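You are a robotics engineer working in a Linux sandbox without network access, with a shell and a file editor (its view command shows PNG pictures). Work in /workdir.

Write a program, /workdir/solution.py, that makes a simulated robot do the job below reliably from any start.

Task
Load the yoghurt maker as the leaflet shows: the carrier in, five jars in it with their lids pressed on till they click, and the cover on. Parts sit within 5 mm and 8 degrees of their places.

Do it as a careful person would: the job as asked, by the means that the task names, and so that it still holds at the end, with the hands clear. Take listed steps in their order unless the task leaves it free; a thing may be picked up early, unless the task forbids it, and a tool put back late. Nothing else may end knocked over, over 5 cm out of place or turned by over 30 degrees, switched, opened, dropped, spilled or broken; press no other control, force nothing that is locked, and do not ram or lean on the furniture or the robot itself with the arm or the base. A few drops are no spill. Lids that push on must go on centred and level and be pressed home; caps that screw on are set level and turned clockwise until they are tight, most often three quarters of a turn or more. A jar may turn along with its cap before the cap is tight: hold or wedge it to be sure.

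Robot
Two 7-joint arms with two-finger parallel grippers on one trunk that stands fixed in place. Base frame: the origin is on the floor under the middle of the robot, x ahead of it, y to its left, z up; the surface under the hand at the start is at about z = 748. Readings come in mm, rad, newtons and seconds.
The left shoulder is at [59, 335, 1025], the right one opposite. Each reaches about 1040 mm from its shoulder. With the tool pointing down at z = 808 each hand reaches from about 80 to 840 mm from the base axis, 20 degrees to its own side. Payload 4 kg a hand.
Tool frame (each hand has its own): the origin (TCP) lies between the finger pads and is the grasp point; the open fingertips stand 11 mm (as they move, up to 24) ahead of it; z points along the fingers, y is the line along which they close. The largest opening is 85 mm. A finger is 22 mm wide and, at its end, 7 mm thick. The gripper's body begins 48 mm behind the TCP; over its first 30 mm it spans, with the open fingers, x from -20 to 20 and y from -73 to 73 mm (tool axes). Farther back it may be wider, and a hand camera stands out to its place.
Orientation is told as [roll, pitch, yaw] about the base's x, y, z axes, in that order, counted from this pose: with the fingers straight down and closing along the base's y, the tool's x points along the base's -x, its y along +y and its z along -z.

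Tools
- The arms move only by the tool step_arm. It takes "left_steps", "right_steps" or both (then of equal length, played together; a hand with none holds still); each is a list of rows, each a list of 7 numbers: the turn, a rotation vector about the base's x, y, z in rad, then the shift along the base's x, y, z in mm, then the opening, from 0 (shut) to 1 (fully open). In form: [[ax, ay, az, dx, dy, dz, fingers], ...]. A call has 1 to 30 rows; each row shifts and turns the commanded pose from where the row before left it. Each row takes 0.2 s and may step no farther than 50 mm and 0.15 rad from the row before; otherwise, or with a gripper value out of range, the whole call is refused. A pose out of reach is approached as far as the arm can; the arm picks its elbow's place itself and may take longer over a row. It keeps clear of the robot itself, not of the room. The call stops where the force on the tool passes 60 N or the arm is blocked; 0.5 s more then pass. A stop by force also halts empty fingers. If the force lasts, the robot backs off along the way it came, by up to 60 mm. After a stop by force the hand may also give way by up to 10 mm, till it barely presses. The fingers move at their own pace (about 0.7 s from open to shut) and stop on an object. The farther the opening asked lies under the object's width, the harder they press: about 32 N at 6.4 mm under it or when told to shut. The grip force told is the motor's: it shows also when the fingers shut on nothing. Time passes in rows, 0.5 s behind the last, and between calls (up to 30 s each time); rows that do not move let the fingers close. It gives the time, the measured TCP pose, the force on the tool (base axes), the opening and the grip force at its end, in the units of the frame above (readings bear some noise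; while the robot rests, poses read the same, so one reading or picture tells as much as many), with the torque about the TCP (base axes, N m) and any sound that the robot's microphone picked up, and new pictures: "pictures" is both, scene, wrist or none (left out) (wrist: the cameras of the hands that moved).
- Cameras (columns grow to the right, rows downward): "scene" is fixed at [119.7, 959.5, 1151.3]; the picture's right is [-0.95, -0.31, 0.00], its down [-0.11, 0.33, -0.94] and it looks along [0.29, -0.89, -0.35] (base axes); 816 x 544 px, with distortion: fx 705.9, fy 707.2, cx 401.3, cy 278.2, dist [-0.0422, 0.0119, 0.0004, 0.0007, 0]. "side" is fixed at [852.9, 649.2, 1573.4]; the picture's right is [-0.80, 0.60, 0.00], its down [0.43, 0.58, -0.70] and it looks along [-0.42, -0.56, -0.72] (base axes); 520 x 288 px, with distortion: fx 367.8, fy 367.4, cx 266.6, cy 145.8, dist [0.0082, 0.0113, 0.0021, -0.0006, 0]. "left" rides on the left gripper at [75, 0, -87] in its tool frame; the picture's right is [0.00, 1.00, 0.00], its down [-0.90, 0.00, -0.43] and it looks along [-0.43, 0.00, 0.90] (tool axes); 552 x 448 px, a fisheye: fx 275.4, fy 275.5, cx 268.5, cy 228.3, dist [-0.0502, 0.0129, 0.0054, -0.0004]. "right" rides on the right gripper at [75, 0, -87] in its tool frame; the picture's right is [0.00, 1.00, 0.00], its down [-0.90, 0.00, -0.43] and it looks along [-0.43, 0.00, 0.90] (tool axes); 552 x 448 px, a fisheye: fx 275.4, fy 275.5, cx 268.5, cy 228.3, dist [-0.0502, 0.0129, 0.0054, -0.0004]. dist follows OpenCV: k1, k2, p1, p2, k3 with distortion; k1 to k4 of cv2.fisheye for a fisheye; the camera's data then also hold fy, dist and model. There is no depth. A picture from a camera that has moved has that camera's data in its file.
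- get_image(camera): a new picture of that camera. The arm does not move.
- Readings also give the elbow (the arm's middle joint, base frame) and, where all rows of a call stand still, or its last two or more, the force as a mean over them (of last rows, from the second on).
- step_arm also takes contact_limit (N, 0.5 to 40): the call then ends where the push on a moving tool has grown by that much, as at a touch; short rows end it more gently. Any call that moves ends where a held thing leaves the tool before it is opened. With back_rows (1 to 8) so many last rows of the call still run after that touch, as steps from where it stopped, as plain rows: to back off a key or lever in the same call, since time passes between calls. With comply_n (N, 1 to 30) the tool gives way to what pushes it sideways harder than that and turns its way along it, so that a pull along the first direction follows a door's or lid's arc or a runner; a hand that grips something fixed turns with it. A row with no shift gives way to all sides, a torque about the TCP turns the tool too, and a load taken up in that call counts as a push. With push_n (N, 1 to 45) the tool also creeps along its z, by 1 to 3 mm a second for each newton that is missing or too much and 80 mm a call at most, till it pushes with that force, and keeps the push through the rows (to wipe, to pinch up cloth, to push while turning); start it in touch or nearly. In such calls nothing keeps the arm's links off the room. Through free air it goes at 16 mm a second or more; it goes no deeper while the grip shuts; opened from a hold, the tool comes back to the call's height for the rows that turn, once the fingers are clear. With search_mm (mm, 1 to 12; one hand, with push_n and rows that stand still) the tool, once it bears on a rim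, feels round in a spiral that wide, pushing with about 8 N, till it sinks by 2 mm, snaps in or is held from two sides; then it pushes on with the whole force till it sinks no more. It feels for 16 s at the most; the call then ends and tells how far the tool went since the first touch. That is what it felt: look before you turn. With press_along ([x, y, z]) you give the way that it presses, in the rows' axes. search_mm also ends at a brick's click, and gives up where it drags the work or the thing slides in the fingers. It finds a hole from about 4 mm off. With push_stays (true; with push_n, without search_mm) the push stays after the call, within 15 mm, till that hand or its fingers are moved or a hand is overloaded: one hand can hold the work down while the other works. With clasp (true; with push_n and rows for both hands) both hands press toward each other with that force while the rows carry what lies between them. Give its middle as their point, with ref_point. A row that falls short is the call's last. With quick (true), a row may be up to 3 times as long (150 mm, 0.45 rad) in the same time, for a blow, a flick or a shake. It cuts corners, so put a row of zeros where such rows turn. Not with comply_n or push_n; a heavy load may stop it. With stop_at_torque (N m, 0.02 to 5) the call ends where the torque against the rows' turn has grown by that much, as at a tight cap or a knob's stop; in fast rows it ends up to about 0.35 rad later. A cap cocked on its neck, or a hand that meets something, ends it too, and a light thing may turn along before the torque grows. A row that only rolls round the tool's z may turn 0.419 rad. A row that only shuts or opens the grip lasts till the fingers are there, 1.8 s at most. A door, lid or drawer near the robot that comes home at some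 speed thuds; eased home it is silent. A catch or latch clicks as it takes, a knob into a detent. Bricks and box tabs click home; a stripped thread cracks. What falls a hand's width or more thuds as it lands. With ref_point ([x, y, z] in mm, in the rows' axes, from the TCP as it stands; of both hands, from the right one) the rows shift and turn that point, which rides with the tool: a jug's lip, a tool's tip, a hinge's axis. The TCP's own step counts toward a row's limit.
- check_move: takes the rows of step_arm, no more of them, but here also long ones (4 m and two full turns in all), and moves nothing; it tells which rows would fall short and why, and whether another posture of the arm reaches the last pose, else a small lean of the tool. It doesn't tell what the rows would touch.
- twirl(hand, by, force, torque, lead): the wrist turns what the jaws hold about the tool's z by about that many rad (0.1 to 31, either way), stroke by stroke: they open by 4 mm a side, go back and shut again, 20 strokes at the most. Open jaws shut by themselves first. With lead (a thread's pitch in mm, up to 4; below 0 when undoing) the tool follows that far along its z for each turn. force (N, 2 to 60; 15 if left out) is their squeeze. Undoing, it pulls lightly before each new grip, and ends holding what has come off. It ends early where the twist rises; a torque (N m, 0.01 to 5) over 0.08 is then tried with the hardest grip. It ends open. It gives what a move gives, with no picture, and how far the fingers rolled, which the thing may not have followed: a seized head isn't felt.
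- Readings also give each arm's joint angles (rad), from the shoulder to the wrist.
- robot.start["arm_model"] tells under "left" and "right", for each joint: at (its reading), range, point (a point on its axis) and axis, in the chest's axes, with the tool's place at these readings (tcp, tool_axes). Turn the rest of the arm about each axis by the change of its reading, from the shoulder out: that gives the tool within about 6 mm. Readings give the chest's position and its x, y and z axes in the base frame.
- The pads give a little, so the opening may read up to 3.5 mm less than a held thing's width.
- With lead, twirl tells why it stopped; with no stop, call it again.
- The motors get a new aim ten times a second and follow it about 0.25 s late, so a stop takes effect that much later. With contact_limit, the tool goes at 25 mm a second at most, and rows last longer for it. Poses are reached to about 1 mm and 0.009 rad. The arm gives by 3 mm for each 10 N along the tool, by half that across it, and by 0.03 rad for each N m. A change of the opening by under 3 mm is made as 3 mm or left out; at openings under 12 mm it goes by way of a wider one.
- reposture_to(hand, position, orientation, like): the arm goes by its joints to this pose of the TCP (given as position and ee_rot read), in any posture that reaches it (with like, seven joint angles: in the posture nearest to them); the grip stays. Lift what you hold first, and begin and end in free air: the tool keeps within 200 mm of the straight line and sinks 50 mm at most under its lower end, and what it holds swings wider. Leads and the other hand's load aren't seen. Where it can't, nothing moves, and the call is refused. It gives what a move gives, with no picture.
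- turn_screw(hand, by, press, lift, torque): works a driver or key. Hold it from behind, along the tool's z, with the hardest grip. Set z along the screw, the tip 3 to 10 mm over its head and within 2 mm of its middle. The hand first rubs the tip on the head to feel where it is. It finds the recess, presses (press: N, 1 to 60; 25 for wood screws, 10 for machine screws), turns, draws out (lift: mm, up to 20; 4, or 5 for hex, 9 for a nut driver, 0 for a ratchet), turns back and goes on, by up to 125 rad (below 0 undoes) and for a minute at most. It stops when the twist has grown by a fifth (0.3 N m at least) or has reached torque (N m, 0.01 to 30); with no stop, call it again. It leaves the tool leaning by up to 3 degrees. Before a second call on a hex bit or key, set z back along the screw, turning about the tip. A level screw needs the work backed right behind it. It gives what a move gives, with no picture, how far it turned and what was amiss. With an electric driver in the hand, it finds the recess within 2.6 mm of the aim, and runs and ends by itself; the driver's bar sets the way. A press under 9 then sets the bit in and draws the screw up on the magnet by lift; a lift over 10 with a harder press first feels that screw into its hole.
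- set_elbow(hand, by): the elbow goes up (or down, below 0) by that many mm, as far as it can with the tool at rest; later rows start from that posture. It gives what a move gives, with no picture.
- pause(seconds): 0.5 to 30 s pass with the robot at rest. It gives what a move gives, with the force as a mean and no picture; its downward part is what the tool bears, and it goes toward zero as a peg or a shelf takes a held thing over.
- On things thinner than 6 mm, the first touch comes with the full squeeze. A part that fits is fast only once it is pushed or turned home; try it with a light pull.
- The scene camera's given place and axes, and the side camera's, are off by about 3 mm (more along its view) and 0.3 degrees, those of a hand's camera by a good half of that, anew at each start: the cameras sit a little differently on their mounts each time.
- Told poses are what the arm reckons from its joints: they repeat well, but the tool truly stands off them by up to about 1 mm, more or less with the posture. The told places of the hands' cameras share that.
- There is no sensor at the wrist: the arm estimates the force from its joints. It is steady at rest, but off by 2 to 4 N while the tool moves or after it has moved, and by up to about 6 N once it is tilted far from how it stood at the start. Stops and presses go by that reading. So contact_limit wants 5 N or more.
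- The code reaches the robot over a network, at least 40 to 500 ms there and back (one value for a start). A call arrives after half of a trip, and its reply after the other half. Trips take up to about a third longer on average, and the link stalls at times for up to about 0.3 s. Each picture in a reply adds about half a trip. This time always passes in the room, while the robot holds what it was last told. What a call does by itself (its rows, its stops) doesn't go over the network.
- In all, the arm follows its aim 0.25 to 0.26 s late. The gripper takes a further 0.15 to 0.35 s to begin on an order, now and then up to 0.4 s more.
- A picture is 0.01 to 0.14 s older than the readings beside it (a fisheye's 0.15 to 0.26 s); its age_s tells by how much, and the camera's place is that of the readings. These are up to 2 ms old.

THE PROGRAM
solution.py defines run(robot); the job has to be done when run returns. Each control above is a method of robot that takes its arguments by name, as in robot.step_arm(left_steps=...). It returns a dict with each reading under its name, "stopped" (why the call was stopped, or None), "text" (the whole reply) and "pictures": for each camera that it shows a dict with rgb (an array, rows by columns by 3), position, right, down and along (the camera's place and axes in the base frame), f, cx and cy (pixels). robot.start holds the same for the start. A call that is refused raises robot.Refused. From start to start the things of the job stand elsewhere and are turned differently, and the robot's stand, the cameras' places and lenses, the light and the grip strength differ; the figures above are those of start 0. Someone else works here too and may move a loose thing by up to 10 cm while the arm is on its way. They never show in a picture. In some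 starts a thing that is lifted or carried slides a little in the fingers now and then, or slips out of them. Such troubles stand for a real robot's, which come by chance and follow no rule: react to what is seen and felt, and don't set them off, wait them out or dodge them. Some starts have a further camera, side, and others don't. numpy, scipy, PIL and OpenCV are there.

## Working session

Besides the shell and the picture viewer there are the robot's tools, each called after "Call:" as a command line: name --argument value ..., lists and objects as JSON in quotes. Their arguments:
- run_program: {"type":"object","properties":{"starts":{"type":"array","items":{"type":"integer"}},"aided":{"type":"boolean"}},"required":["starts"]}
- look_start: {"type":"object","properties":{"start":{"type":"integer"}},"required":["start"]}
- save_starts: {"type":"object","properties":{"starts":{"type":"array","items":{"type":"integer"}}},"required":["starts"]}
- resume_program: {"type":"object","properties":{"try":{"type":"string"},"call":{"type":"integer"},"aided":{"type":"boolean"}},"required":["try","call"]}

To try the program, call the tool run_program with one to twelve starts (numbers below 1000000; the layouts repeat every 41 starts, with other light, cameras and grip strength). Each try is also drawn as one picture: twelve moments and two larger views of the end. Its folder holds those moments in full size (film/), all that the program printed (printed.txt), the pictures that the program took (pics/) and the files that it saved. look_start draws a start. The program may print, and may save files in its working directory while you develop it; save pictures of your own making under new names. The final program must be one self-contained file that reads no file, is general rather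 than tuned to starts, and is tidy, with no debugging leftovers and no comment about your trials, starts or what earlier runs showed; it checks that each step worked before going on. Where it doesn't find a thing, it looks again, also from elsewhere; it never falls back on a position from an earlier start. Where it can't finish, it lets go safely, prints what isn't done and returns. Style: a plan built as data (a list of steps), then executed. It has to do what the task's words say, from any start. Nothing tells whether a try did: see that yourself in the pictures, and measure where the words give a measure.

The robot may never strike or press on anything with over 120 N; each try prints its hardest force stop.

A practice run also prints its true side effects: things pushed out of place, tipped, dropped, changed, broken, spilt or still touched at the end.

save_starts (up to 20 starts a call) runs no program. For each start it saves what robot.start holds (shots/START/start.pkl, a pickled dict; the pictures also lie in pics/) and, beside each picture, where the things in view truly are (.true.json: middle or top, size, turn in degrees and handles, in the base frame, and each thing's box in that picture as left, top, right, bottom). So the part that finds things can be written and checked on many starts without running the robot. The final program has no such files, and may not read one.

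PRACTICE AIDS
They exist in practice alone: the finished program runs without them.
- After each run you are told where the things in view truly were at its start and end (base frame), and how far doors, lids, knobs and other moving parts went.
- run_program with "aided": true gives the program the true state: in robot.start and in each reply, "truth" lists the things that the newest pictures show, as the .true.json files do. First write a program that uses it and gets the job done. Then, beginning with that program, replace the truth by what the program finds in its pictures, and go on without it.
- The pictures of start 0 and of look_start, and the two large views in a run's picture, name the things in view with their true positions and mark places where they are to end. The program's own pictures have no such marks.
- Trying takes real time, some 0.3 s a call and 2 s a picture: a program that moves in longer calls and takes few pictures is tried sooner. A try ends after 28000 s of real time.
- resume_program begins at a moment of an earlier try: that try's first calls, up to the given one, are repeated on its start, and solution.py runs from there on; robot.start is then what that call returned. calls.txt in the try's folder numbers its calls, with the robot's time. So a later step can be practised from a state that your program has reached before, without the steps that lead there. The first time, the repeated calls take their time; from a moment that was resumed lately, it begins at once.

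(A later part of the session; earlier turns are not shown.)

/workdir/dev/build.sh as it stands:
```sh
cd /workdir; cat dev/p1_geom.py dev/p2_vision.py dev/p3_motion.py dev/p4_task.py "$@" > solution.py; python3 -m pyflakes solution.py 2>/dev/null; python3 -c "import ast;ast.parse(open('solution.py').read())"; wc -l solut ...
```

Call:
run_program --starts '[13,9,17,19,28,39]' --aided true

```text
start 13: the program ran to its end; ended at 229 s after 99 calls; force stops 0; side effects: none; picture: runs/025_start13/film.png
truly, at the start (base frame, mm): yoghurt maker base middle [599.0, 92.0, 789.0], turned -91.0 degrees; jar carrier middle [601.0, -163.0, 785.0], turned -91.0 degrees; yoghurt jar middle [433.0, 393.0, 794.0], turned -106.0 degrees; yoghurt jar middle [510.0, 575.0, 774.0], turned -175.0 degrees; yoghurt jar middle [406.0, 311.0, 794.0], turned 166.0 degrees; yoghurt jar middle [390.0, 233.0, 794.0], turned 9.0 degrees; yoghurt jar middle [427.0, 134.0, 794.0], turned -91.0 degrees; maker cover middle [602.0, 357.0, 801.0], turned -91.0 degrees; yoghurt lid middle [426.0, 52.0, 767.0], turned -91.0 degrees; yoghurt lid middle [402.0, -74.0, 767.0], turned -87.0 degrees; yoghurt lid middle [541.0, -307.0, 767.0], turned 99.0 degrees; yoghurt lid middle [411.0, -372.0, 755.0], turned -150.0 degrees; yoghurt lid middle [452.0, -256.0, 767.0], turned 116.0 degrees; bamboo board middle [549.0, 92.0, 754.0], turned -91.0 degrees
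truly, at the end (base frame, mm): yoghurt maker base middle [599.0, 92.0, 789.0], turned -91.0 degrees; jar carrier middle [599.0, 92.0, 827.0], turned -91.0 degrees; yoghurt jar middle [433.0, 393.0, 794.0], turned -106.0 degrees; yoghurt jar middle [469.0, -26.0, 794.0], turned -155.0 degrees; yoghurt jar middle [406.0, 311.0, 794.0], turned 166.0 degrees; yoghurt jar middle [390.0, 233.0, 794.0], turned 9.0 degrees; yoghurt jar middle [427.0, 134.0, 794.0], turned -91.0 degrees; maker cover middle [602.0, 357.0, 801.0], turned -91.0 degrees; yoghurt lid middle [426.0, 52.0, 767.0], turned -91.0 degrees; yoghurt lid middle [402.0, -74.0, 767.0], turned -87.0 degrees; yoghurt lid middle [541.0, -307.0, 767.0], turned 99.0 degrees; yoghurt lid middle [411.0, -372.0, 755.0], turned -150.0 degrees; yoghurt lid middle [452.0, -256.0, 767.0], turned 116.0 degrees

start 9: the program ran to its end; ended at 332 s after 170 calls; force stops 0; side effects: none; picture: runs/025_start9/film.png
truly, at the start (base frame, mm): yoghurt maker base middle [740.0, 90.0, 789.0], turned -90.0 degrees; jar carrier middle [759.0, -190.0, 785.0], turned -92.0 degrees; yoghurt jar middle [630.0, 569.0, 774.0], turned 3.0 degrees; yoghurt jar middle [574.0, 319.0, 794.0], turned 3.0 degrees; yoghurt jar middle [537.0, 552.0, 782.0], turned -76.0 degrees; yoghurt jar middle [590.0, 222.0, 794.0], turned 98.0 degrees; yoghurt jar middle [568.0, 130.0, 794.0], turned -90.0 degrees; maker cover middle [740.0, 355.0, 801.0], turned -90.0 degrees; yoghurt lid middle [568.0, 48.0, 767.0], turned -90.0 degrees; yoghurt lid middle [568.0, -35.0, 767.0], turned -90.0 degrees; yoghurt lid middle [568.0, -118.0, 767.0], turned -90.0 degrees; yoghurt lid middle [528.0, -281.0, 767.0], turned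 -96.0 degrees; yoghurt lid middle [628.0, -337.0, 765.0], turned 10.0 degrees; bamboo board middle [690.0, 90.0, 754.0], turned -90.0 degrees
truly, at the end (base frame, mm): yoghurt maker base middle [740.0, 90.0, 789.0], turned -90.0 degrees; jar carrier middle [740.0, 91.0, 827.0], turned -90.0 degrees; yoghurt jar middle [650.0, -86.0, 794.0], turned -70.0 degrees; yoghurt jar middle [574.0, 319.0, 794.0], turned 3.0 degrees; yoghurt jar middle [537.0, 552.0, 782.0], turned -76.0 degrees; yoghurt jar middle [590.0, 222.0, 794.0], turned 98.0 degrees; yoghurt jar middle [568.0, 130.0, 794.0], turned -90.0 degrees; maker cover middle [740.0, 355.0, 801.0], turned -90.0 degrees; yoghurt lid middle [568.0, 48.0, 767.0], turned -90.0 degrees; yoghurt lid middle [568.0, -35.0, 767.0], turned -90.0 degrees; yoghurt lid middle [568.0, -118.0, 767.0], turned -90.0 degrees; yoghurt lid middle [528.0, -281.0, 767.0], turned -96.0 degrees; yoghurt lid middle [628.0, -337.0, 765.0], turned 10.0 degrees
carrier in: the carrier is not where it was
carrier in: the carrier sits askew

start 17: the program ran to its end; ended at 199 s after 100 calls; force stops 0; side effects: none; picture: runs/025_start17/film.png
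truly, at the start (base frame, mm): yoghurt maker base middle [741.0, -98.0, 789.0], turned -90.0 degrees; jar carrier middle [746.0, -353.0, 785.0], turned -90.0 degrees; yoghurt jar middle [517.0, 349.0, 787.0], turned 115.0 degrees; yoghurt jar middle [654.0, 388.0, 774.0], turned -1.0 degrees; yoghurt jar middle [569.0, 108.0, 794.0], turned -90.0 degrees; yoghurt jar middle [569.0, 25.0, 794.0], turned -90.0 degrees; yoghurt jar middle [569.0, -58.0, 794.0], turned -90.0 degrees; maker cover middle [741.0, 167.0, 801.0], turned -90.0 degrees; yoghurt lid middle [569.0, -140.0, 767.0], turned -90.0 degrees; yoghurt lid middle [569.0, -223.0, 767.0], turned -90.0 degrees; yoghurt lid middle [569.0, -306.0, 767.0], turned -90.0 degrees; yoghurt lid middle [589.0, -431.0, 767.0], turned -72.0 degrees; yoghurt lid middle [612.0, -532.0, 764.0], turned 17.0 degrees; bamboo board middle [691.0, -98.0, 754.0], turned -90.0 degrees
truly, at the end (base frame, mm): yoghurt maker base middle [741.0, -98.0, 789.0], turned -90.0 degrees; jar carrier middle [741.0, -97.0, 827.0], turned -90.0 degrees; yoghurt jar middle [517.0, 349.0, 787.0], turned 115.0 degrees; yoghurt jar middle [612.0, 263.0, 794.0], turned 14.0 degrees; yoghurt jar middle [569.0, 108.0, 794.0], turned -90.0 degrees; yoghurt jar middle [569.0, 25.0, 794.0], turned -90.0 degrees; yoghurt jar middle [569.0, -58.0, 794.0], turned -90.0 degrees; maker cover middle [762.0, 145.0, 801.0], turned -90.0 degrees; yoghurt lid middle [569.0, -140.0, 767.0], turned -90.0 degrees; yoghurt lid middle [569.0, -223.0, 767.0], turned -90.0 degrees; yoghurt lid middle [569.0, -306.0, 767.0], turned -90.0 degrees; yoghurt lid middle [589.0, -431.0, 767.0], turned -72.0 degrees; yoghurt lid middle [612.0, -532.0, 764.0], turned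 17.0 degrees
lying: no way

start 19: the program ran to its end; ended at 211 s after 98 calls; force stops 0; side effects: none; picture: runs/025_start19/film.png
truly, at the start (base frame, mm): yoghurt maker base middle [745.0, 136.0, 789.0], turned -90.0 degrees; jar carrier middle [749.0, -119.0, 785.0], turned -90.0 degrees; yoghurt jar middle [558.0, 618.0, 774.0], turned -179.0 degrees; yoghurt jar middle [574.0, 426.0, 794.0], turned -90.0 degrees; yoghurt jar middle [538.0, 351.0, 794.0], turned 113.0 degrees; yoghurt jar middle [533.0, 272.0, 794.0], turned -178.0 degrees; yoghurt jar middle [573.0, 177.0, 794.0], turned -90.0 degrees; maker cover middle [746.0, 401.0, 801.0], turned -90.0 degrees; yoghurt lid middle [573.0, 95.0, 767.0], turned -90.0 degrees; yoghurt lid middle [526.0, -69.0, 767.0], turned 172.0 degrees; yoghurt lid middle [526.0, -321.0, 755.0], turned 113.0 degrees; yoghurt lid middle [597.0, -201.0, 767.0], turned -29.0 degrees; yoghurt lid middle [613.0, -313.0, 755.0], turned 75.0 degrees; bamboo board middle [695.0, 136.0, 754.0], turned -90.0 degrees
truly, at the end (base frame, mm): yoghurt maker base middle [745.0, 136.0, 789.0], turned -90.0 degrees; jar carrier middle [746.0, 137.0, 827.0], turned -90.0 degrees; yoghurt jar middle [617.0, 17.0, 794.0], turned 151.0 degrees; yoghurt jar middle [574.0, 426.0, 794.0], turned -90.0 degrees; yoghurt jar middle [538.0, 351.0, 794.0], turned 113.0 degrees; yoghurt jar middle [533.0, 272.0, 794.0], turned -178.0 degrees; yoghurt jar middle [573.0, 177.0, 794.0], turned -90.0 degrees; maker cover middle [746.0, 401.0, 801.0], turned -90.0 degrees; yoghurt lid middle [573.0, 95.0, 767.0], turned -90.0 degrees; yoghurt lid middle [526.0, -69.0, 767.0], turned 172.0 degrees; yoghurt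 lid middle [526.0, -321.0, 755.0], turned 113.0 degrees; yoghurt lid middle [597.0, -201.0, 767.0], turned -29.0 degrees; yoghurt lid middle [613.0, -313.0, 755.0], turned 75.0 degrees

start 28: the program ran to its end; ended at 195 s after 100 calls; force stops 0; side effects: none; picture: runs/025_start28/film.png
truly, at the start (base frame, mm): yoghurt maker base middle [736.0, -27.0, 789.0], turned -89.0 degrees; jar carrier middle [747.0, -282.0, 785.0], turned -89.0 degrees; yoghurt jar middle [514.0, 424.0, 782.0], turned 38.0 degrees; yoghurt jar middle [628.0, 445.0, 774.0], turned 176.0 degrees; yoghurt jar middle [536.0, 178.0, 794.0], turned -77.0 degrees; yoghurt jar middle [567.0, 270.0, 794.0], turned -175.0 degrees; yoghurt jar middle [563.0, 9.0, 794.0], turned -89.0 degrees; maker cover middle [729.0, 238.0, 801.0], turned -89.0 degrees; yoghurt lid middle [565.0, -73.0, 767.0], turned -89.0 degrees; yoghurt lid middle [567.0, -156.0, 767.0], turned -89.0 degrees; yoghurt lid middle [569.0, -239.0, 767.0], turned -89.0 degrees; yoghurt lid middle [689.0, -442.0, 767.0], turned -74.0 degrees; yoghurt lid middle [531.0, -354.0, 767.0], turned 28.0 degrees; bamboo board middle [686.0, -28.0, 754.0], turned -89.0 degrees
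truly, at the end (base frame, mm): yoghurt maker base middle [736.0, -27.0, 789.0], turned -89.0 degrees; jar carrier middle [737.0, -27.0, 827.0], turned -89.0 degrees; yoghurt jar middle [514.0, 424.0, 782.0], turned 38.0 degrees; yoghurt jar middle [652.0, -209.0, 794.0], turned -1.0 degrees; yoghurt jar middle [536.0, 178.0, 794.0], turned -77.0 degrees; yoghurt jar middle [567.0, 270.0, 794.0], turned -175.0 degrees; yoghurt jar middle [563.0, 9.0, 794.0], turned -89.0 degrees; maker cover middle [729.0, 238.0, 801.0], turned -89.0 degrees; yoghurt lid middle [565.0, -73.0, 767.0], turned -89.0 degrees; yoghurt lid middle [567.0, -156.0, 767.0], turned -89.0 degrees; yoghurt lid middle [569.0, -239.0, 767.0], turned -89.0 degrees; yoghurt lid middle [689.0, -442.0, 767.0], turned -74.0 degrees; yoghurt lid middle [531.0, -354.0, 767.0], turned 28.0 degrees
lying: no way

start 39: the program ran to its end; ended at 222 s after 97 calls; force stops 0; side effects: none; picture: runs/025_start39/film.png
truly, at the start (base frame, mm): yoghurt maker base middle [544.0, 5.0, 789.0], turned -90.0 degrees; jar carrier middle [545.0, -262.0, 785.0], turned 173.0 degrees; yoghurt jar middle [337.0, 488.0, 774.0], turned 5.0 degrees; yoghurt jar middle [329.0, 329.0, 794.0], turned -54.0 degrees; yoghurt jar middle [373.0, 212.0, 794.0], turned -90.0 degrees; yoghurt jar middle [373.0, 129.0, 794.0], turned -90.0 degrees; yoghurt jar middle [330.0, 39.0, 794.0], turned 15.0 degrees; maker cover middle [546.0, 270.0, 801.0], turned -90.0 degrees; yoghurt lid middle [372.0, -36.0, 767.0], turned -90.0 degrees; yoghurt lid middle [329.0, -208.0, 767.0], turned 84.0 degrees; yoghurt lid middle [408.0, -474.0, 755.0], turned 93.0 degrees; yoghurt lid middle [371.0, -285.0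, 767.0], turned -90.0 degrees; yoghurt lid middle [323.0, -372.0, 767.0], turned 72.0 degrees; bamboo board middle [494.0, 5.0, 754.0], turned -90.0 degrees; yoghurt maker leaflet middle [799.0, -17.0, 881.0], turned -89.0 degrees
truly, at the end (base frame, mm): yoghurt maker base middle [544.0, 5.0, 789.0], turned -90.0 degrees; jar carrier middle [545.0, 5.0, 827.0], turned -162.0 degrees; yoghurt jar middle [414.0, -114.0, 794.0], turned -18.0 degrees; yoghurt jar middle [329.0, 329.0, 794.0], turned -54.0 degrees; yoghurt jar middle [373.0, 212.0, 794.0], turned -90.0 degrees; yoghurt jar middle [373.0, 129.0, 794.0], turned -90.0 degrees; yoghurt jar middle [330.0, 39.0, 794.0], turned 15.0 degrees; maker cover middle [546.0, 270.0, 801.0], turned -90.0 degrees; yoghurt lid middle [372.0, -36.0, 767.0], turned -90.0 degrees; yoghurt lid middle [329.0, -208.0, 767.0], turned 84.0 degrees; yoghurt lid middle [408.0, -474.0, 755.0], turned 93.0 degrees; yoghurt lid middle [371.0, -285.0, 767.0], turned -90.0 degrees; yoghurt lid middle [323.0, -372.0, 767.0], turned 72.0 degrees
```

```bash
cd /workdir && for s in 9 17 28; do echo == $s; grep -v '^    #' runs/025_start$s/dev.txt | grep -v 'stock \(lid\|jar\|cover\)' | cut -c1-140; done
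```

```text
== 9
STEP find the things #0
  stock carrier [759 -188 760] s0.82 err [0.0 2.1 0.0] tilt 0/0 yaw -0.1
  stock base [740 92 760] s0.68 err [-0.2 2.2 0.0] tilt 0/0 yaw 179.8
  label err [-0.2 2.2 0.0] tilt 0/0 yaw 0.2
STEP carrier in #21
  fit confirm<load base pic13 s0.96 moved [0.3 -1.1 0.5] err [0.2 1.1 0.5] tilt 0/0 yaw 0.2
 take carrier right lean 32 take 34 give 36 merit 14.3 from [759 -188 760] to [740 91 802]
  fit confirm<take carrier pic14 s0.91 moved [-0.5 -1.3 -0.1] err [-0.5 0.8 -0.1] tilt 0/0 yaw -0.0
  fit confirm<take carrier pic15 s0.15 moved [-12.8 2.0 1.7] err [-5.3 -65.3 1.7] tilt 0/0 yaw -6.5
  !! take: the carrier is not where it was
 recover
 free_hands
  stock carrier [751 -121 760] s0.76 err [-0.3 1.3 0.0] tilt 0/0 yaw 0.1
  stock base [740 91 760] s0.68 err [0.2 1.1 0.0] tilt 0/0 yaw 0.2
STEP carrier in #52
  fit confirm<load base pic24 s0.96 moved [-0.3 -0.2 0.1] err [-0.1 0.9 0.1] tilt 0/0 yaw 0.2
 take carrier right lean 32 take 34 give 36 merit 14.3 from [751 -121 760] to [740 91 802]
  fit confirm<take carrier pic25 s0.92 moved [-0.3 -1.3 -0.2] err [-0.6 0.0 -0.2] tilt 0/0 yaw 0.1
  fit confirm<take carrier pic26 s0.93 moved [-0.0 -0.2 0.3] err [-0.6 -0.2 0.3] tilt 0/0 yaw 0.0
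 seat
  let go at [740.5 91.3 802.1]
  fit confirm<verify carrier pic27 s0.78 moved [-0.7 -0.3 -0.7] err [0.1 -0.4 -0.7] tilt 0/0 yaw -0.3
 recover
 free_hands
  stock carrier [739 91 802] s0.00 err [0.1 -0.4 0.0] tilt 0/0 yaw -0.3
  stock base [740 91 760] s0.68 err [-0.1 0.9 0.0] tilt 0/0 yaw 0.2
STEP carrier in #93
  fit confirm<load base pic36 s0.96 moved [-0.8 1.3 -1.0] err [-0.9 2.2 -1.0] tilt 0/0 yaw 0.2
 take carrier left lean 26 take 8 give 12 merit 14.2 from [739 91 802] to [739 92 802]
  fit confirm<take carrier pic37 s0.77 moved [-0.7 1.5 -1.1] err [-0.6 1.1 -1.1] tilt 0/0 yaw -0.5
  fit confirm<take carrier pic38 s0.74 moved [0.1 -0.7 -0.6] err [-0.5 0.4 -0.6] tilt 0/0 yaw -0.5
 seat
  let go at [739.4 91.4 802.0]
  fit confirm<verify carrier pic39 s0.75 moved [-0.6 -0.4 -1.0] err [-1.4 0.8 -1.0] tilt 0/0 yaw 0.2
STEP lying #115
STEP lying #0
  examined jar [-0.04 1.00 0.00] err [-1.8 0.8 1.0] tilt 90/90
 take jar left lean 90 take 92 give -34 merit 8.3 from [630 536 775] to [640 -58 787]
  fit confirm<take jar pic44 s0.79 moved [1.2 -0.1 0.0] err [-0.6 0.7 1.0] tilt 90/90
 set_down
  let go at [639.5 -58.0 788.0]
  examined jar [0.33 -0.94 0.00] err [-0.7 3.5 1.0] tilt 90/90
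 take jar right lean 62 take -59 give 0 merit 14.3 from [635 -57 787] to [650 -86 760]
  fit confirm<take jar pic49 s0.51 moved [1.1 0.2 0.0] err [0.4 3.7 1.0] tilt 90/90
 set_down
  let go at [649.8 -85.4 757.4]
== 17
STEP find the things #0
  stock carrier [745 -353 760] s0.89 err [-0.6 -0.4 0.0] tilt 0/0 yaw -0.2
  stock base [741 -98 760] s0.80 err [-0.0 -0.3 0.0] tilt 0/0 yaw 178.5
  label err [-0.0 -0.3 0.0] tilt 0/0 yaw -0.2
STEP carrier in #21
  fit confirm<load base pic13 s0.97 moved [-0.6 0.9 -0.1] err [-0.6 0.6 -0.1] tilt 0/0 yaw -0.2
 take carrier right lean 18 take 12 give 12 merit 14.3 from [745 -353 760] to [740 -97 802]
  fit confirm<take carrier pic14 s0.92 moved [-0.3 0.3 0.1] err [-0.9 -0.0 0.1] tilt 0/0 yaw -0.2
  fit confirm<take carrier pic15 s0.94 moved [-0.3 -0.1 0.3] err [-1.3 -0.1 0.3] tilt 0/0 yaw -0.2
 seat
  let go at [740.7 -97.1 802.1]
  fit confirm<verify carrier pic16 s0.73 moved [0.2 0.7 0.6] err [-0.4 0.3 0.6] tilt 0/0 yaw -0.2
STEP lying #44
STEP lying #0
  examined jar [0.01 1.00 0.00] err [-0.8 -0.1 1.0] tilt 90/90
 recover
 free_hands
  stock base [740 -97 760] s0.80 err [-0.6 0.6 0.0] tilt 0/0 yaw -0.2
  stock carrier [741 -97 802] s0.00 err [-0.4 0.3 0.0] tilt 0/0 yaw -0.2
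STEP lying #73
STEP lying #0
  examined jar [0.02 1.00 0.00] err [-1.1 -0.0 1.0] tilt 90/90
 take jar left lean 62 take 65 give 24 merit 13.5 from [652 354 775] to [611 263 760]
  fit confirm<take jar pic33 s0.74 moved [0.8 -0.2 0.0] err [-0.3 -0.2 1.0] tilt 90/90
 set_down
  let go at [611.1 262.3 760.3]
== 28
STEP find the things #0
  stock carrier [748 -283 760] s0.79 err [1.2 -0.8 0.0] tilt 0/0 yaw 0.3
  stock base [737 -27 760] s0.82 err [1.2 0.4 0.0] tilt 0/0 yaw 177.5
  label err [1.2 0.4 0.0] tilt 0/0 yaw 0.6
STEP carrier in #21
  fit confirm<load base pic13 s0.96 moved [-0.6 -1.3 0.6] err [0.7 -0.9 0.6] tilt 0/0 yaw 0.6
 take carrier right lean 26 take 25 give 26 merit 14.4 from [748 -283 760] to [737 -28 802]
  fit confirm<take carrier pic14 s0.89 moved [-0.6 -0.2 0.1] err [0.6 -1.1 0.1] tilt 0/0 yaw 0.5
  fit confirm<take carrier pic15 s0.90 moved [-0.1 -0.2 0.4] err [0.5 -1.3 0.4] tilt 0/0 yaw 0.6
 seat
  let go at [737.1 -27.8 802.1]
  fit confirm<verify carrier pic16 s0.73 moved [0.9 -0.0 0.2] err [0.5 -0.9 0.2] tilt 0/0 yaw 0.4
STEP lying #44
STEP lying #0
  examined jar [0.07 1.00 0.00] err [-0.6 -0.5 1.0] tilt 90/90
 recover
 free_hands
  stock base [737 -28 760] s0.82 err [0.7 -0.9 0.0] tilt 0/0 yaw 0.6
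  stock carrier [738 -28 802] s0.00 err [0.5 -0.9 0.0] tilt 0/0 yaw 0.4
STEP lying #73
STEP lying #0
  examined jar [0.07 1.00 0.00] err [-0.4 0.0 1.0] tilt 90/90
 take jar left lean 62 take 62 give -36 merit 14.4 from [625 411 775] to [651 -210 760]
  fit confirm<take jar pic33 s0.79 moved [-0.1 -0.2 0.0] err [-0.5 -0.2 1.0] tilt 90/90
 set_down
  let go at [651.3 -209.5 760.4]
```

```bash
cd /workdir && sh dev/build.sh && awk 'length>100' solution.py; grep -n -i 'debug\|truth\|open(\|pickle\|TODO' solution.py; md5sum solution.py; cp solution.py dev/solution_026.py; cat dev/judge.py
```

```text
1377 solution.py
ab498a1336583ecdc7adfee814b005c7  solution.py
import numpy as np,sys
# start: base x y yaw | carrier x y z yaw | jars x y z *5 | cover x y z | lids x y z *5
def judge(line):
    n,b,c,j,v,l=[np.array(p.split(),float) for p in line.split('|')]
    j=j.reshape(5,3); l=l.reshape(5,3); a=np.radians(b[2]-90+72*np.arange(5))
    P=b[:2]+62*np.stack([np.cos(a),np.sin(a)],1)
    def off(q,z):
        d=np.linalg.norm(q[:,None,:2]-P,axis=2); assert len(set(d.argmin(1)))==5
        return np.hypot(d.min(1),q[:,2]-z).max()
    r=dict(carrier=np.linalg.norm(c[:3]-[*b[:2],827]),turn=abs((c[3]-b[2]+36)%72-36),jar=off(j,816),lid=off(l,848),cover=np.linalg.norm(v-[*b[:2],851]))
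    ok=r['turn']<=8 and all(r[k]<=5 for k in r if k!='turn')
    print(int(n[0]),'OK' if ok else 'FAIL',' '.join(f'{k} {x:.1f}' for k,x in r.items()))
for line in sys.stdin:
    if line.strip(): judge(line)
```

Call:
run_program --starts '[3049,3050,3053,3054,3056,3058,3060,3061,3062,3064,3065,3066]'

```text
start 3049: the program ran to its end; ended at 627 s after 341 calls; force stops 0; side effects: none; picture: runs/026_start3049/film.png
truly, at the start (base frame, mm): yoghurt maker base middle [739.0, 38.0, 789.0], turned -92.0 degrees; jar carrier middle [708.0, -243.0, 785.0], turned 91.0 degrees; yoghurt jar middle [553.0, 419.0, 794.0], turned 9.0 degrees; yoghurt jar middle [574.0, 331.0, 794.0], turned -92.0 degrees; yoghurt jar middle [572.0, 248.0, 794.0], turned -92.0 degrees; yoghurt jar middle [570.0, 165.0, 794.0], turned -92.0 degrees; yoghurt jar middle [531.0, 76.0, 794.0], turned 168.0 degrees; maker cover middle [749.0, 346.0, 801.0], turned -97.0 degrees; yoghurt lid middle [566.0, 0.0, 767.0], turned -92.0 degrees; yoghurt lid middle [563.0, -83.0, 767.0], turned -92.0 degrees; yoghurt lid middle [561.0, -166.0, 767.0], turned -92.0 degrees; yoghurt lid middle [549.0, -245.0, 767.0], turned 115.0 degrees; yoghurt lid middle [557.0, -332.0, 767.0], turned -92.0 degrees; bamboo board middle [689.0, 39.0, 754.0], turned -92.0 degrees
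truly, at the end (base frame, mm): yoghurt maker base middle [739.0, 38.0, 789.0], turned -92.0 degrees; jar carrier middle [740.0, 38.0, 827.0], turned 124.0 degrees; yoghurt jar middle [722.0, 97.0, 816.0], turned -28.0 degrees; yoghurt jar middle [788.0, 0.0, 816.0], turned -104.0 degrees; yoghurt jar middle [720.0, -19.0, 816.0], turned -81.0 degrees; yoghurt jar middle [790.0, 73.0, 816.0], turned -105.0 degrees; yoghurt jar middle [680.0, 40.0, 816.0], turned 166.0 degrees; maker cover middle [739.0, 37.0, 851.0], turned -122.0 degrees; yoghurt lid middle [720.0, -18.0, 849.0], turned -68.0 degrees; yoghurt lid middle [722.0, 97.0, 848.0], turned -105.0 degrees; yoghurt lid middle [680.0, 40.0, 848.0], turned -129.0 degrees; yoghurt lid middle [790.0, 73.0, 848.0], turned 150.0 degrees; yoghurt lid middle [788.0, 0.0, 848.0], turned 3.0 degrees

start 3050: the program ran to its end; ended at 802 s after 405 calls; force stops 0; side effects: none; picture: runs/026_start3050/film.png
truly, at the start (base frame, mm): yoghurt maker base middle [736.0, 109.0, 789.0], turned -175.0 degrees; jar carrier middle [740.0, -121.0, 785.0], turned -92.0 degrees; yoghurt jar middle [670.0, 552.0, 794.0], turned 96.0 degrees; yoghurt jar middle [582.0, 429.0, 794.0], turned -92.0 degrees; yoghurt jar middle [547.0, 353.0, 794.0], turned 163.0 degrees; yoghurt jar middle [576.0, 263.0, 794.0], turned -92.0 degrees; yoghurt jar middle [537.0, 191.0, 794.0], turned -101.0 degrees; maker cover middle [753.0, 399.0, 801.0], turned -92.0 degrees; yoghurt lid middle [570.0, 98.0, 767.0], turned -92.0 degrees; yoghurt lid middle [567.0, 15.0, 767.0], turned -92.0 degrees; yoghurt lid middle [520.0, -77.0, 767.0], turned 12.0 degrees; yoghurt lid middle [595.0, -187.0, 767.0], turned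 86.0 degrees; yoghurt lid middle [589.0, -262.0, 767.0], turned -12.0 degrees; bamboo board middle [694.0, 136.0, 754.0], turned -92.0 degrees
truly, at the end (base frame, mm): yoghurt maker base middle [736.0, 109.0, 789.0], turned -175.0 degrees; jar carrier middle [734.0, 109.0, 827.0], turned -103.0 degrees; yoghurt jar middle [673.0, 123.0, 816.0], turned 59.0 degrees; yoghurt jar middle [729.0, 172.0, 816.0], turned -153.0 degrees; yoghurt jar middle [775.0, 62.0, 816.0], turned 151.0 degrees; yoghurt jar middle [701.0, 57.0, 816.0], turned -93.0 degrees; yoghurt jar middle [789.0, 133.0, 816.0], turned -102.0 degrees; maker cover middle [736.0, 109.0, 851.0], turned -107.0 degrees; yoghurt lid middle [729.0, 172.0, 848.0], turned -117.0 degrees; yoghurt lid middle [789.0, 133.0, 848.0], turned -81.0 degrees; yoghurt lid middle [673.0, 123.0, 848.0], turned 47.0 degrees; yoghurt lid middle [775.0, 62.0, 848.0], turned 74.0 degrees; yoghurt lid middle [701.0, 57.0, 848.0], turned 11.0 degrees

start 3053: the program ran to its end; ended at 1481 s after 849 calls; force stops 0; side effects: none; picture: runs/026_start3053/film.png
truly, at the start (base frame, mm): yoghurt maker base middle [745.0, 137.0, 789.0], turned -90.0 degrees; jar carrier middle [749.0, -118.0, 785.0], turned -90.0 degrees; yoghurt jar middle [558.0, 618.0, 774.0], turned -179.0 degrees; yoghurt jar middle [573.0, 426.0, 794.0], turned -90.0 degrees; yoghurt jar middle [538.0, 351.0, 794.0], turned 113.0 degrees; yoghurt jar middle [533.0, 272.0, 794.0], turned -178.0 degrees; yoghurt jar middle [573.0, 177.0, 794.0], turned -90.0 degrees; maker cover middle [745.0, 402.0, 801.0], turned -90.0 degrees; yoghurt lid middle [573.0, 95.0, 767.0], turned -90.0 degrees; yoghurt lid middle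 [526.0, -69.0, 767.0], turned 172.0 degrees; yoghurt lid middle [526.0, -321.0, 755.0], turned 113.0 degrees; yoghurt lid middle [597.0, -201.0, 767.0], turned -29.0 degrees; yoghurt lid middle [613.0, -313.0, 755.0], turned 75.0 degrees; bamboo board middle [695.0, 137.0, 754.0], turned -90.0 degrees
truly, at the end (base frame, mm): 
jar 4 in: the jar is not where it was
lid 4 pressed on: it slipped out of the fingers
lid 4 pressed on: the lid does not go into its place
lid 4 pressed on: the lid does not go into its place
lid 4 pressed on: the lid does not go into its place
lid 4 pressed on: the lid does not go into its place
lid 4 pressed on: the lid does not go into its place
Not done: lid 4 pressed on; lid 5 pressed on; cover on

start 3054: the program ran to its end; ended at 777 s after 427 calls; force stops 0; side effects: none; picture: runs/026_start3054/film.png
truly, at the start (base frame, mm): yoghurt maker base middle [631.0, -28.0, 789.0], turned -89.0 degrees; jar carrier middle [637.0, -250.0, 785.0], turned -90.0 degrees; yoghurt jar middle [532.0, 454.0, 787.0], turned -167.0 degrees; yoghurt jar middle [437.0, 319.0, 794.0], turned 75.0 degrees; yoghurt jar middle [421.0, 208.0, 794.0], turned -78.0 degrees; yoghurt jar middle [460.0, 128.0, 794.0], turned -90.0 degrees; yoghurt jar middle [419.0, 57.0, 794.0], turned -6.0 degrees; maker cover middle [631.0, 270.0, 801.0], turned -90.0 degrees; yoghurt lid middle [457.0, -218.0, 767.0], turned 175.0 degrees; yoghurt lid middle [460.0, -120.0, 767.0], turned -90.0 degrees; yoghurt lid middle [460.0, -409.0, 767.0], turned -62.0 degrees; yoghurt lid middle [586.0, -393.0, 767.0], turned -179.0 degrees; yoghurt lid middle [449.0, -304.0, 767.0], turned 46.0 degrees; bamboo board middle [582.0,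 5.0, 754.0], turned -90.0 degrees
truly, at the end (base frame, mm): yoghurt maker base middle [631.0, -28.0, 789.0], turned -89.0 degrees; jar carrier middle [632.0, -29.0, 827.0], turned -89.0 degrees; yoghurt jar middle [568.0, -30.0, 816.0], turned 144.0 degrees; yoghurt jar middle [614.0, -89.0, 816.0], turned 148.0 degrees; yoghurt jar middle [682.0, 7.0, 816.0], turned -88.0 degrees; yoghurt jar middle [682.0, -65.0, 816.0], turned -161.0 degrees; yoghurt jar middle [613.0, 29.0, 816.0], turned -27.0 degrees; maker cover middle [631.0, -28.0, 851.0], turned -113.0 degrees; yoghurt lid middle [682.0, -65.0, 848.0], turned 176.0 degrees; yoghurt lid middle [613.0, 29.0, 848.0], turned -96.0 degrees; yoghurt lid middle [569.0, -30.0, 849.0], turned 83.0 degrees; yoghurt lid middle [614.0, -89.0, 848.0], turned -180.0 degrees; yoghurt lid middle [682.0, 7.0, 848.0], turned 83.0 degrees

start 3056: the program ran to its end; ended at 788 s after 395 calls; force stops 0; side effects: none; picture: runs/026_start3056/film.png
truly, at the start (base frame, mm): yoghurt maker base middle [635.0, 113.0, 789.0], turned -90.0 degrees; jar carrier middle [630.0, -165.0, 785.0], turned 95.0 degrees; yoghurt jar middle [541.0, 560.0, 787.0], turned -79.0 degrees; yoghurt jar middle [450.0, 501.0, 794.0], turned 149.0 degrees; yoghurt jar middle [463.0, 319.0, 794.0], turned -90.0 degrees; yoghurt jar middle [463.0, 236.0, 794.0], turned -90.0 degrees; yoghurt jar middle [463.0, 153.0, 794.0], turned -90.0 degrees; maker cover middle [635.0, 378.0, 801.0], turned -90.0 degrees; yoghurt lid middle [463.0, 71.0, 767.0], turned -90.0 degrees; yoghurt lid middle [463.0, -12.0, 767.0], turned -90.0 degrees; yoghurt lid middle [463.0, -95.0, 767.0], turned -90.0 degrees; yoghurt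 lid middle [479.0, -188.0, 767.0], turned 7.0 degrees; yoghurt lid middle [514.0, -327.0, 762.0], turned 36.0 degrees; bamboo board middle [585.0, 113.0, 754.0], turned -90.0 degrees
truly, at the end (base frame, mm): yoghurt maker base middle [635.0, 113.0, 789.0], turned -90.0 degrees; jar carrier middle [635.0, 112.0, 827.0], turned 126.0 degrees; yoghurt jar middle [573.0, 113.0, 816.0], turned -86.0 degrees; yoghurt jar middle [685.0, 150.0, 816.0], turned 114.0 degrees; yoghurt jar middle [616.0, 52.0, 816.0], turned 6.0 degrees; yoghurt jar middle [617.0, 171.0, 816.0], turned 174.0 degrees; yoghurt jar middle [686.0, 77.0, 816.0], turned -90.0 degrees; maker cover middle [635.0, 112.0, 851.0], turned -116.0 degrees; yoghurt lid middle [616.0, 52.0, 848.0], turned -54.0 degrees; yoghurt lid middle [686.0, 77.0, 848.0], turned -90.0 degrees; yoghurt lid middle [617.0, 171.0, 848.0], turned -115.0 degrees; yoghurt lid middle [685.0, 150.0, 848.0], turned 92.0 degrees; yoghurt lid middle [573.0, 113.0, 848.0], turned 36.0 degrees

start 3058: the program ran to its end; ended at 798 s after 420 calls; force stops 0; side effects: none; picture: runs/026_start3058/film.png
truly, at the start (base frame, mm): yoghurt maker base middle [686.0, 144.0, 789.0], turned -90.0 degrees; jar carrier middle [719.0, -87.0, 785.0], turned -91.0 degrees; yoghurt jar middle [598.0, 593.0, 787.0], turned 21.0 degrees; yoghurt jar middle [488.0, 533.0, 794.0], turned -103.0 degrees; yoghurt jar middle [515.0, 351.0, 794.0], turned -90.0 degrees; yoghurt jar middle [479.0, 266.0, 794.0], turned 45.0 degrees; yoghurt jar middle [495.0, 183.0, 794.0], turned -179.0 degrees; maker cover middle [688.0, 409.0, 801.0], turned -90.0 degrees; yoghurt lid middle [514.0, 103.0, 767.0], turned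 -90.0 degrees; yoghurt lid middle [513.0, 20.0, 767.0], turned -90.0 degrees; yoghurt lid middle [480.0, -62.0, 767.0], turned 95.0 degrees; yoghurt lid middle [472.0, -151.0, 767.0], turned -44.0 degrees; yoghurt lid middle [479.0, -275.0, 764.0], turned -174.0 degrees; bamboo board middle [636.0, 144.0, 754.0], turned -90.0 degrees
truly, at the end (base frame, mm): yoghurt maker base middle [686.0, 144.0, 789.0], turned -90.0 degrees; jar carrier middle [686.0, 145.0, 827.0], turned -90.0 degrees; yoghurt jar middle [624.0, 146.0, 816.0], turned -107.0 degrees; yoghurt jar middle [736.0, 182.0, 816.0], turned -140.0 degrees; yoghurt jar middle [735.0, 110.0, 816.0], turned -114.0 degrees; yoghurt jar middle [667.0, 85.0, 816.0], turned 45.0 degrees; yoghurt jar middle [666.0, 204.0, 816.0], turned -179.0 degrees; maker cover middle [685.0, 143.0, 851.0], turned -104.0 degrees; yoghurt lid middle [667.0, 85.0, 848.0], turned -67.0 degrees; yoghurt lid middle [736.0, 182.0, 848.0], turned -18.0 degrees; yoghurt lid middle [666.0, 204.0, 848.0], turned 82.0 degrees; yoghurt lid middle [735.0, 110.0, 848.0], turned -57.0 degrees; yoghurt lid middle [624.0, 145.0, 849.0], turned 75.0 degrees
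cover on: the cover is not where it was

start 3060: the program ran to its end; ended at 762 s after 401 calls; force stops 0; side effects: none; picture: runs/026_start3060/film.png
truly, at the start (base frame, mm): yoghurt maker base middle [605.0, 37.0, 789.0], turned -92.0 degrees; jar carrier middle [610.0, -279.0, 785.0], turned 0.0 degrees; yoghurt jar middle [432.0, 419.0, 794.0], turned -14.0 degrees; yoghurt jar middle [432.0, 338.0, 794.0], turned 23.0 degrees; yoghurt jar middle [422.0, 218.0, 794.0], turned -89.0 degrees; yoghurt jar middle [423.0, 135.0, 794.0], turned -89.0 degrees; yoghurt jar middle [424.0, 52.0, 794.0], turned -89.0 degrees; maker cover middle [593.0, 279.0, 801.0], turned -89.0 degrees; yoghurt lid middle [394.0, -31.0, 767.0], turned 145.0 degrees; yoghurt lid middle [427.0, -113.0, 767.0], turned -89.0 degrees; yoghurt lid middle [399.0, -189.0, 767.0], turned 87.0 degrees; yoghurt lid middle [429.0, -279.0, 767.0], turned -89.0 degrees; yoghurt lid middle [402.0, -448.0, 755.0], turned -39.0 degrees; bamboo board middle [547.0, 13.0, 754.0], turned -89.0 degrees
truly, at the end (base frame, mm): yoghurt maker base middle [605.0, 37.0, 789.0], turned -92.0 degrees; jar carrier middle [605.0, 38.0, 827.0], turned 52.0 degrees; yoghurt jar middle [653.0, 1.0, 816.0], turned -148.0 degrees; yoghurt jar middle [542.0, 40.0, 816.0], turned -55.0 degrees; yoghurt jar middle [588.0, 98.0, 816.0], turned 173.0 degrees; yoghurt jar middle [658.0, 73.0, 816.0], turned 18.0 degrees; yoghurt jar middle [584.0, -21.0, 816.0], turned -79.0 degrees; maker cover middle [604.0, 36.0, 851.0], turned -104.0 degrees; yoghurt lid middle [584.0, -21.0, 848.0], turned 112.0 degrees; yoghurt lid middle [658.0, 73.0, 848.0], turned 18.0 degrees; yoghurt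 lid middle [653.0, 1.0, 848.0], turned 48.0 degrees; yoghurt lid middle [588.0, 98.0, 848.0], turned -43.0 degrees; yoghurt lid middle [542.0, 40.0, 848.0], turned -77.0 degrees
jar 3 in: it slipped out of the fingers

start 3061: the program ran to its end; ended at 733 s after 396 calls; force stops 0; side effects: none; picture: runs/026_start3061/film.png
truly, at the start (base frame, mm): yoghurt maker base middle [583.0, 74.0, 789.0], turned -91.0 degrees; jar carrier middle [592.0, -284.0, 785.0], turned 21.0 degrees; yoghurt jar middle [389.0, 385.0, 794.0], turned 60.0 degrees; yoghurt jar middle [433.0, 551.0, 782.0], turned -73.0 degrees; yoghurt jar middle [414.0, 283.0, 794.0], turned -91.0 degrees; yoghurt jar middle [424.0, 205.0, 794.0], turned -20.0 degrees; yoghurt jar middle [411.0, 117.0, 794.0], turned -91.0 degrees; maker cover middle [587.0, 339.0, 801.0], turned -91.0 degrees; yoghurt lid middle [363.0, 28.0, 767.0], turned -131.0 degrees; yoghurt lid middle [491.0, -101.0, 767.0], turned 28.0 degrees; yoghurt lid middle [372.0, -128.0, 767.0], turned -67.0 degrees; yoghurt lid middle [406.0, -214.0, 767.0], turned -91.0 degrees; yoghurt lid middle [379.0, -371.0, 755.0], turned -157.0 degrees; bamboo board middle [533.0, 75.0, 754.0], turned -91.0 degrees
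truly, at the end (base frame, mm): yoghurt maker base middle [583.0, 74.0, 789.0], turned -91.0 degrees; jar carrier middle [584.0, 73.0, 827.0], turned 53.0 degrees; yoghurt jar middle [635.0, 36.0, 816.0], turned -73.0 degrees; yoghurt jar middle [636.0, 108.0, 816.0], turned -122.0 degrees; yoghurt jar middle [523.0, 75.0, 816.0], turned -20.0 degrees; yoghurt jar middle [564.0, 13.0, 816.0], turned -22.0 degrees; yoghurt jar middle [567.0, 132.0, 816.0], turned -164.0 degrees; maker cover middle [582.0, 74.0, 851.0], turned -117.0 degrees; yoghurt lid middle [564.0, 13.0, 848.0], turned -168.0 degrees; yoghurt lid middle [635.0, 36.0, 848.0], turned 50.0 degrees; yoghurt lid middle [567.0, 131.0, 849.0], turned 2.0 degrees; yoghurt lid middle [636.0, 108.0, 849.0], turned 3.0 degrees; yoghurt lid middle [523.0, 75.0, 849.0], turned 23.0 degrees

start 3062: the program ran to its end; ended at 773 s after 428 calls; force stops 0; side effects: none; picture: runs/026_start3062/film.png
truly, at the start (base frame, mm): yoghurt maker base middle [736.0, -27.0, 789.0], turned -89.0 degrees; jar carrier middle [747.0, -282.0, 785.0], turned -89.0 degrees; yoghurt jar middle [514.0, 424.0, 782.0], turned 38.0 degrees; yoghurt jar middle [628.0, 445.0, 774.0], turned 176.0 degrees; yoghurt jar middle [536.0, 178.0, 794.0], turned -77.0 degrees; yoghurt jar middle [567.0, 270.0, 794.0], turned -175.0 degrees; yoghurt jar middle [563.0, 9.0, 794.0], turned -89.0 degrees; maker cover middle [729.0, 238.0, 801.0], turned -89.0 degrees; yoghurt lid middle [565.0, -73.0, 767.0], turned -89.0 degrees; yoghurt lid middle [567.0, -156.0, 767.0], turned -89.0 degrees; yoghurt lid middle [569.0, -239.0, 767.0], turned -89.0 degrees; yoghurt lid middle [689.0, -442.0, 767.0], turned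 -74.0 degrees; yoghurt lid middle [531.0, -354.0, 767.0], turned 28.0 degrees; bamboo board middle [686.0, -28.0, 754.0], turned -89.0 degrees
truly, at the end (base frame, mm): yoghurt maker base middle [736.0, -27.0, 789.0], turned -89.0 degrees; jar carrier middle [738.0, -27.0, 827.0], turned -88.0 degrees; yoghurt jar middle [718.0, 33.0, 816.0], turned 16.0 degrees; yoghurt jar middle [675.0, -30.0, 816.0], turned -62.0 degrees; yoghurt jar middle [788.0, -63.0, 816.0], turned -136.0 degrees; yoghurt jar middle [722.0, -86.0, 816.0], turned -162.0 degrees; yoghurt jar middle [788.0, 12.0, 816.0], turned -51.0 degrees; maker cover middle [736.0, -26.0, 851.0], turned -100.0 degrees; yoghurt lid middle [718.0, 33.0, 848.0], turned -111.0 degrees; yoghurt lid middle [722.0, -86.0, 848.0], turned -76.0 degrees; yoghurt lid middle [788.0, 12.0, 848.0], turned -98.0 degrees; yoghurt lid middle [788.0, -63.0, 848.0], turned -36.0 degrees; yoghurt lid middle [675.0, -30.0, 848.0], turned 18.0 degrees

start 3064: the program ran to its end; ended at 766 s after 417 calls; force stops 0; side effects: none; picture: runs/026_start3064/film.png
truly, at the start (base frame, mm): yoghurt maker base middle [539.0, 160.0, 789.0], turned -90.0 degrees; jar carrier middle [538.0, -196.0, 785.0], turned 1.0 degrees; yoghurt jar middle [415.0, 607.0, 788.0], turned 15.0 degrees; yoghurt jar middle [356.0, 497.0, 794.0], turned -78.0 degrees; yoghurt jar middle [369.0, 368.0, 794.0], turned -90.0 degrees; yoghurt jar middle [368.0, 285.0, 794.0], turned -90.0 degrees; yoghurt jar middle [368.0, 202.0, 794.0], turned -90.0 degrees; maker cover middle [541.0, 425.0, 801.0], turned -90.0 degrees; yoghurt lid middle [331.0, -185.0, 767.0], turned 23.0 degrees; yoghurt lid middle [319.0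, 35.0, 767.0], turned 28.0 degrees; yoghurt lid middle [357.0, -65.0, 767.0], turned -81.0 degrees; yoghurt lid middle [387.0, -326.0, 755.0], turned 96.0 degrees; yoghurt lid middle [491.0, 1.0, 767.0], turned 149.0 degrees; bamboo board middle [489.0, 161.0, 754.0], turned -90.0 degrees
truly, at the end (base frame, mm): yoghurt maker base middle [539.0, 161.0, 789.0], turned -90.0 degrees; jar carrier middle [541.0, 160.0, 827.0], turned 53.0 degrees; yoghurt jar middle [480.0, 161.0, 816.0], turned -172.0 degrees; yoghurt jar middle [591.0, 124.0, 816.0], turned -79.0 degrees; yoghurt jar middle [521.0, 100.0, 816.0], turned -139.0 degrees; yoghurt jar middle [523.0, 218.0, 816.0], turned -55.0 degrees; yoghurt jar middle [592.0, 197.0, 816.0], turned -164.0 degrees; maker cover middle [539.0, 161.0, 851.0], turned -127.0 degrees; yoghurt lid middle [592.0, 197.0, 848.0], turned 94.0 degrees; yoghurt lid middle [480.0, 161.0, 848.0], turned 89.0 degrees; yoghurt lid middle [591.0, 124.0, 848.0], turned -70.0 degrees; yoghurt lid middle [521.0, 100.0, 848.0], turned -1.0 degrees; yoghurt lid middle [523.0, 218.0, 849.0], turned -104.0 degrees

start 3065: the program ran to its end; ended at 899 s after 483 calls; force stops 0; side effects: none; picture: runs/026_start3065/film.png
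truly, at the start (base frame, mm): yoghurt maker base middle [693.0, 65.0, 789.0], turned -91.0 degrees; jar carrier middle [699.0, -215.0, 785.0], turned 25.0 degrees; yoghurt jar middle [513.0, 548.0, 774.0], turned -4.0 degrees; yoghurt jar middle [519.0, 186.0, 794.0], turned 15.0 degrees; yoghurt jar middle [515.0, 388.0, 794.0], turned -31.0 degrees; yoghurt jar middle [484.0, 30.0, 794.0], turned 136.0 degrees; yoghurt jar middle [522.0, 108.0, 794.0], turned -91.0 degrees; maker cover middle [697.0, 330.0, 801.0], turned -91.0 degrees; yoghurt lid middle [500.0, -139.0, 767.0], turned 112.0 degrees; yoghurt lid middle [519.0, -57.0, 767.0], turned -91.0 degrees; yoghurt lid middle [481.0, -386.0, 755.0], turned -149.0 degrees; yoghurt lid middle [516.0, -223.0, 767.0], turned -91.0 degrees; yoghurt lid middle [515.0, -306.0, 767.0], turned -91.0 degrees; bamboo board middle [643.0, 66.0, 754.0], turned -91.0 degrees
truly, at the end (base frame, mm): yoghurt maker base middle [693.0, 65.0, 789.0], turned -91.0 degrees; jar carrier middle [694.0, 67.0, 827.0], turned 53.0 degrees; yoghurt jar middle [633.0, 68.0, 816.0], turned -22.0 degrees; yoghurt jar middle [677.0, 126.0, 816.0], turned 2.0 degrees; yoghurt jar middle [744.0, 103.0, 816.0], turned -55.0 degrees; yoghurt jar middle [743.0, 31.0, 816.0], turned 87.0 degrees; yoghurt jar middle [675.0, 7.0, 816.0], turned -80.0 degrees; maker cover middle [694.0, 66.0, 851.0], turned -119.0 degrees; yoghurt lid middle [675.0, 7.0, 848.0], turned 147.0 degrees; yoghurt lid middle [677.0, 126.0, 848.0], turned -103.0 degrees; yoghurt lid middle [633.0, 68.0, 848.0], turned -65.0 degrees; yoghurt lid middle [744.0, 103.0, 848.0], turned -67.0 degrees; yoghurt lid middle [743.0, 31.0, 848.0], turned -80.0 degrees
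jar 5 in: something is in the way of the jar
cover on: it slipped out of the fingers

start 3066: the program ran to its end; ended at 777 s after 394 calls; force stops 0; side effects: none; picture: runs/026_start3066/film.png
truly, at the start (base frame, mm): yoghurt maker base middle [635.0, 76.0, 789.0], turned -91.0 degrees; jar carrier middle [650.0, -222.0, 785.0], turned -172.0 degrees; yoghurt jar middle [461.0, 561.0, 775.0], turned 5.0 degrees; yoghurt jar middle [469.0, 368.0, 794.0], turned -91.0 degrees; yoghurt jar middle [431.0, 285.0, 794.0], turned -171.0 degrees; yoghurt jar middle [465.0, 202.0, 794.0], turned -91.0 degrees; yoghurt jar middle [463.0, 119.0, 794.0], turned -91.0 degrees; maker cover middle [640.0, 340.0, 801.0], turned -91.0 degrees; yoghurt lid middle [462.0, 37.0, 767.0], turned -91.0 degrees; yoghurt lid middle [460.0, -46.0, 767.0], turned -91.0 degrees; yoghurt lid middle [458.0, -129.0, 767.0], turned -91.0 degrees; yoghurt lid middle [484.0, -250.0, 767.0], turned -22.0 degrees; yoghurt lid middle [475.0, -368.0, 762.0], turned 6.0 degrees; bamboo board middle [585.0, 77.0, 754.0], turned -91.0 degrees
truly, at the end (base frame, mm): yoghurt maker base middle [635.0, 76.0, 789.0], turned -91.0 degrees; jar carrier middle [635.0, 76.0, 827.0], turned -163.0 degrees; yoghurt jar middle [573.0, 78.0, 816.0], turned -38.0 degrees; yoghurt jar middle [613.0, 17.0, 816.0], turned -92.0 degrees; yoghurt jar middle [618.0, 136.0, 816.0], turned 80.0 degrees; yoghurt jar middle [685.0, 37.0, 816.0], turned -92.0 degrees; yoghurt jar middle [687.0, 111.0, 816.0], turned 3.0 degrees; maker cover middle [634.0, 76.0, 851.0], turned -118.0 degrees; yoghurt lid middle [613.0, 17.0, 848.0], turned -69.0 degrees; yoghurt lid middle [618.0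, 136.0, 848.0], turned -80.0 degrees; yoghurt lid middle [687.0, 111.0, 848.0], turned -8.0 degrees; yoghurt lid middle [685.0, 37.0, 848.0], turned -11.0 degrees; yoghurt lid middle [573.0, 78.0, 848.0], turned 148.0 degrees
```

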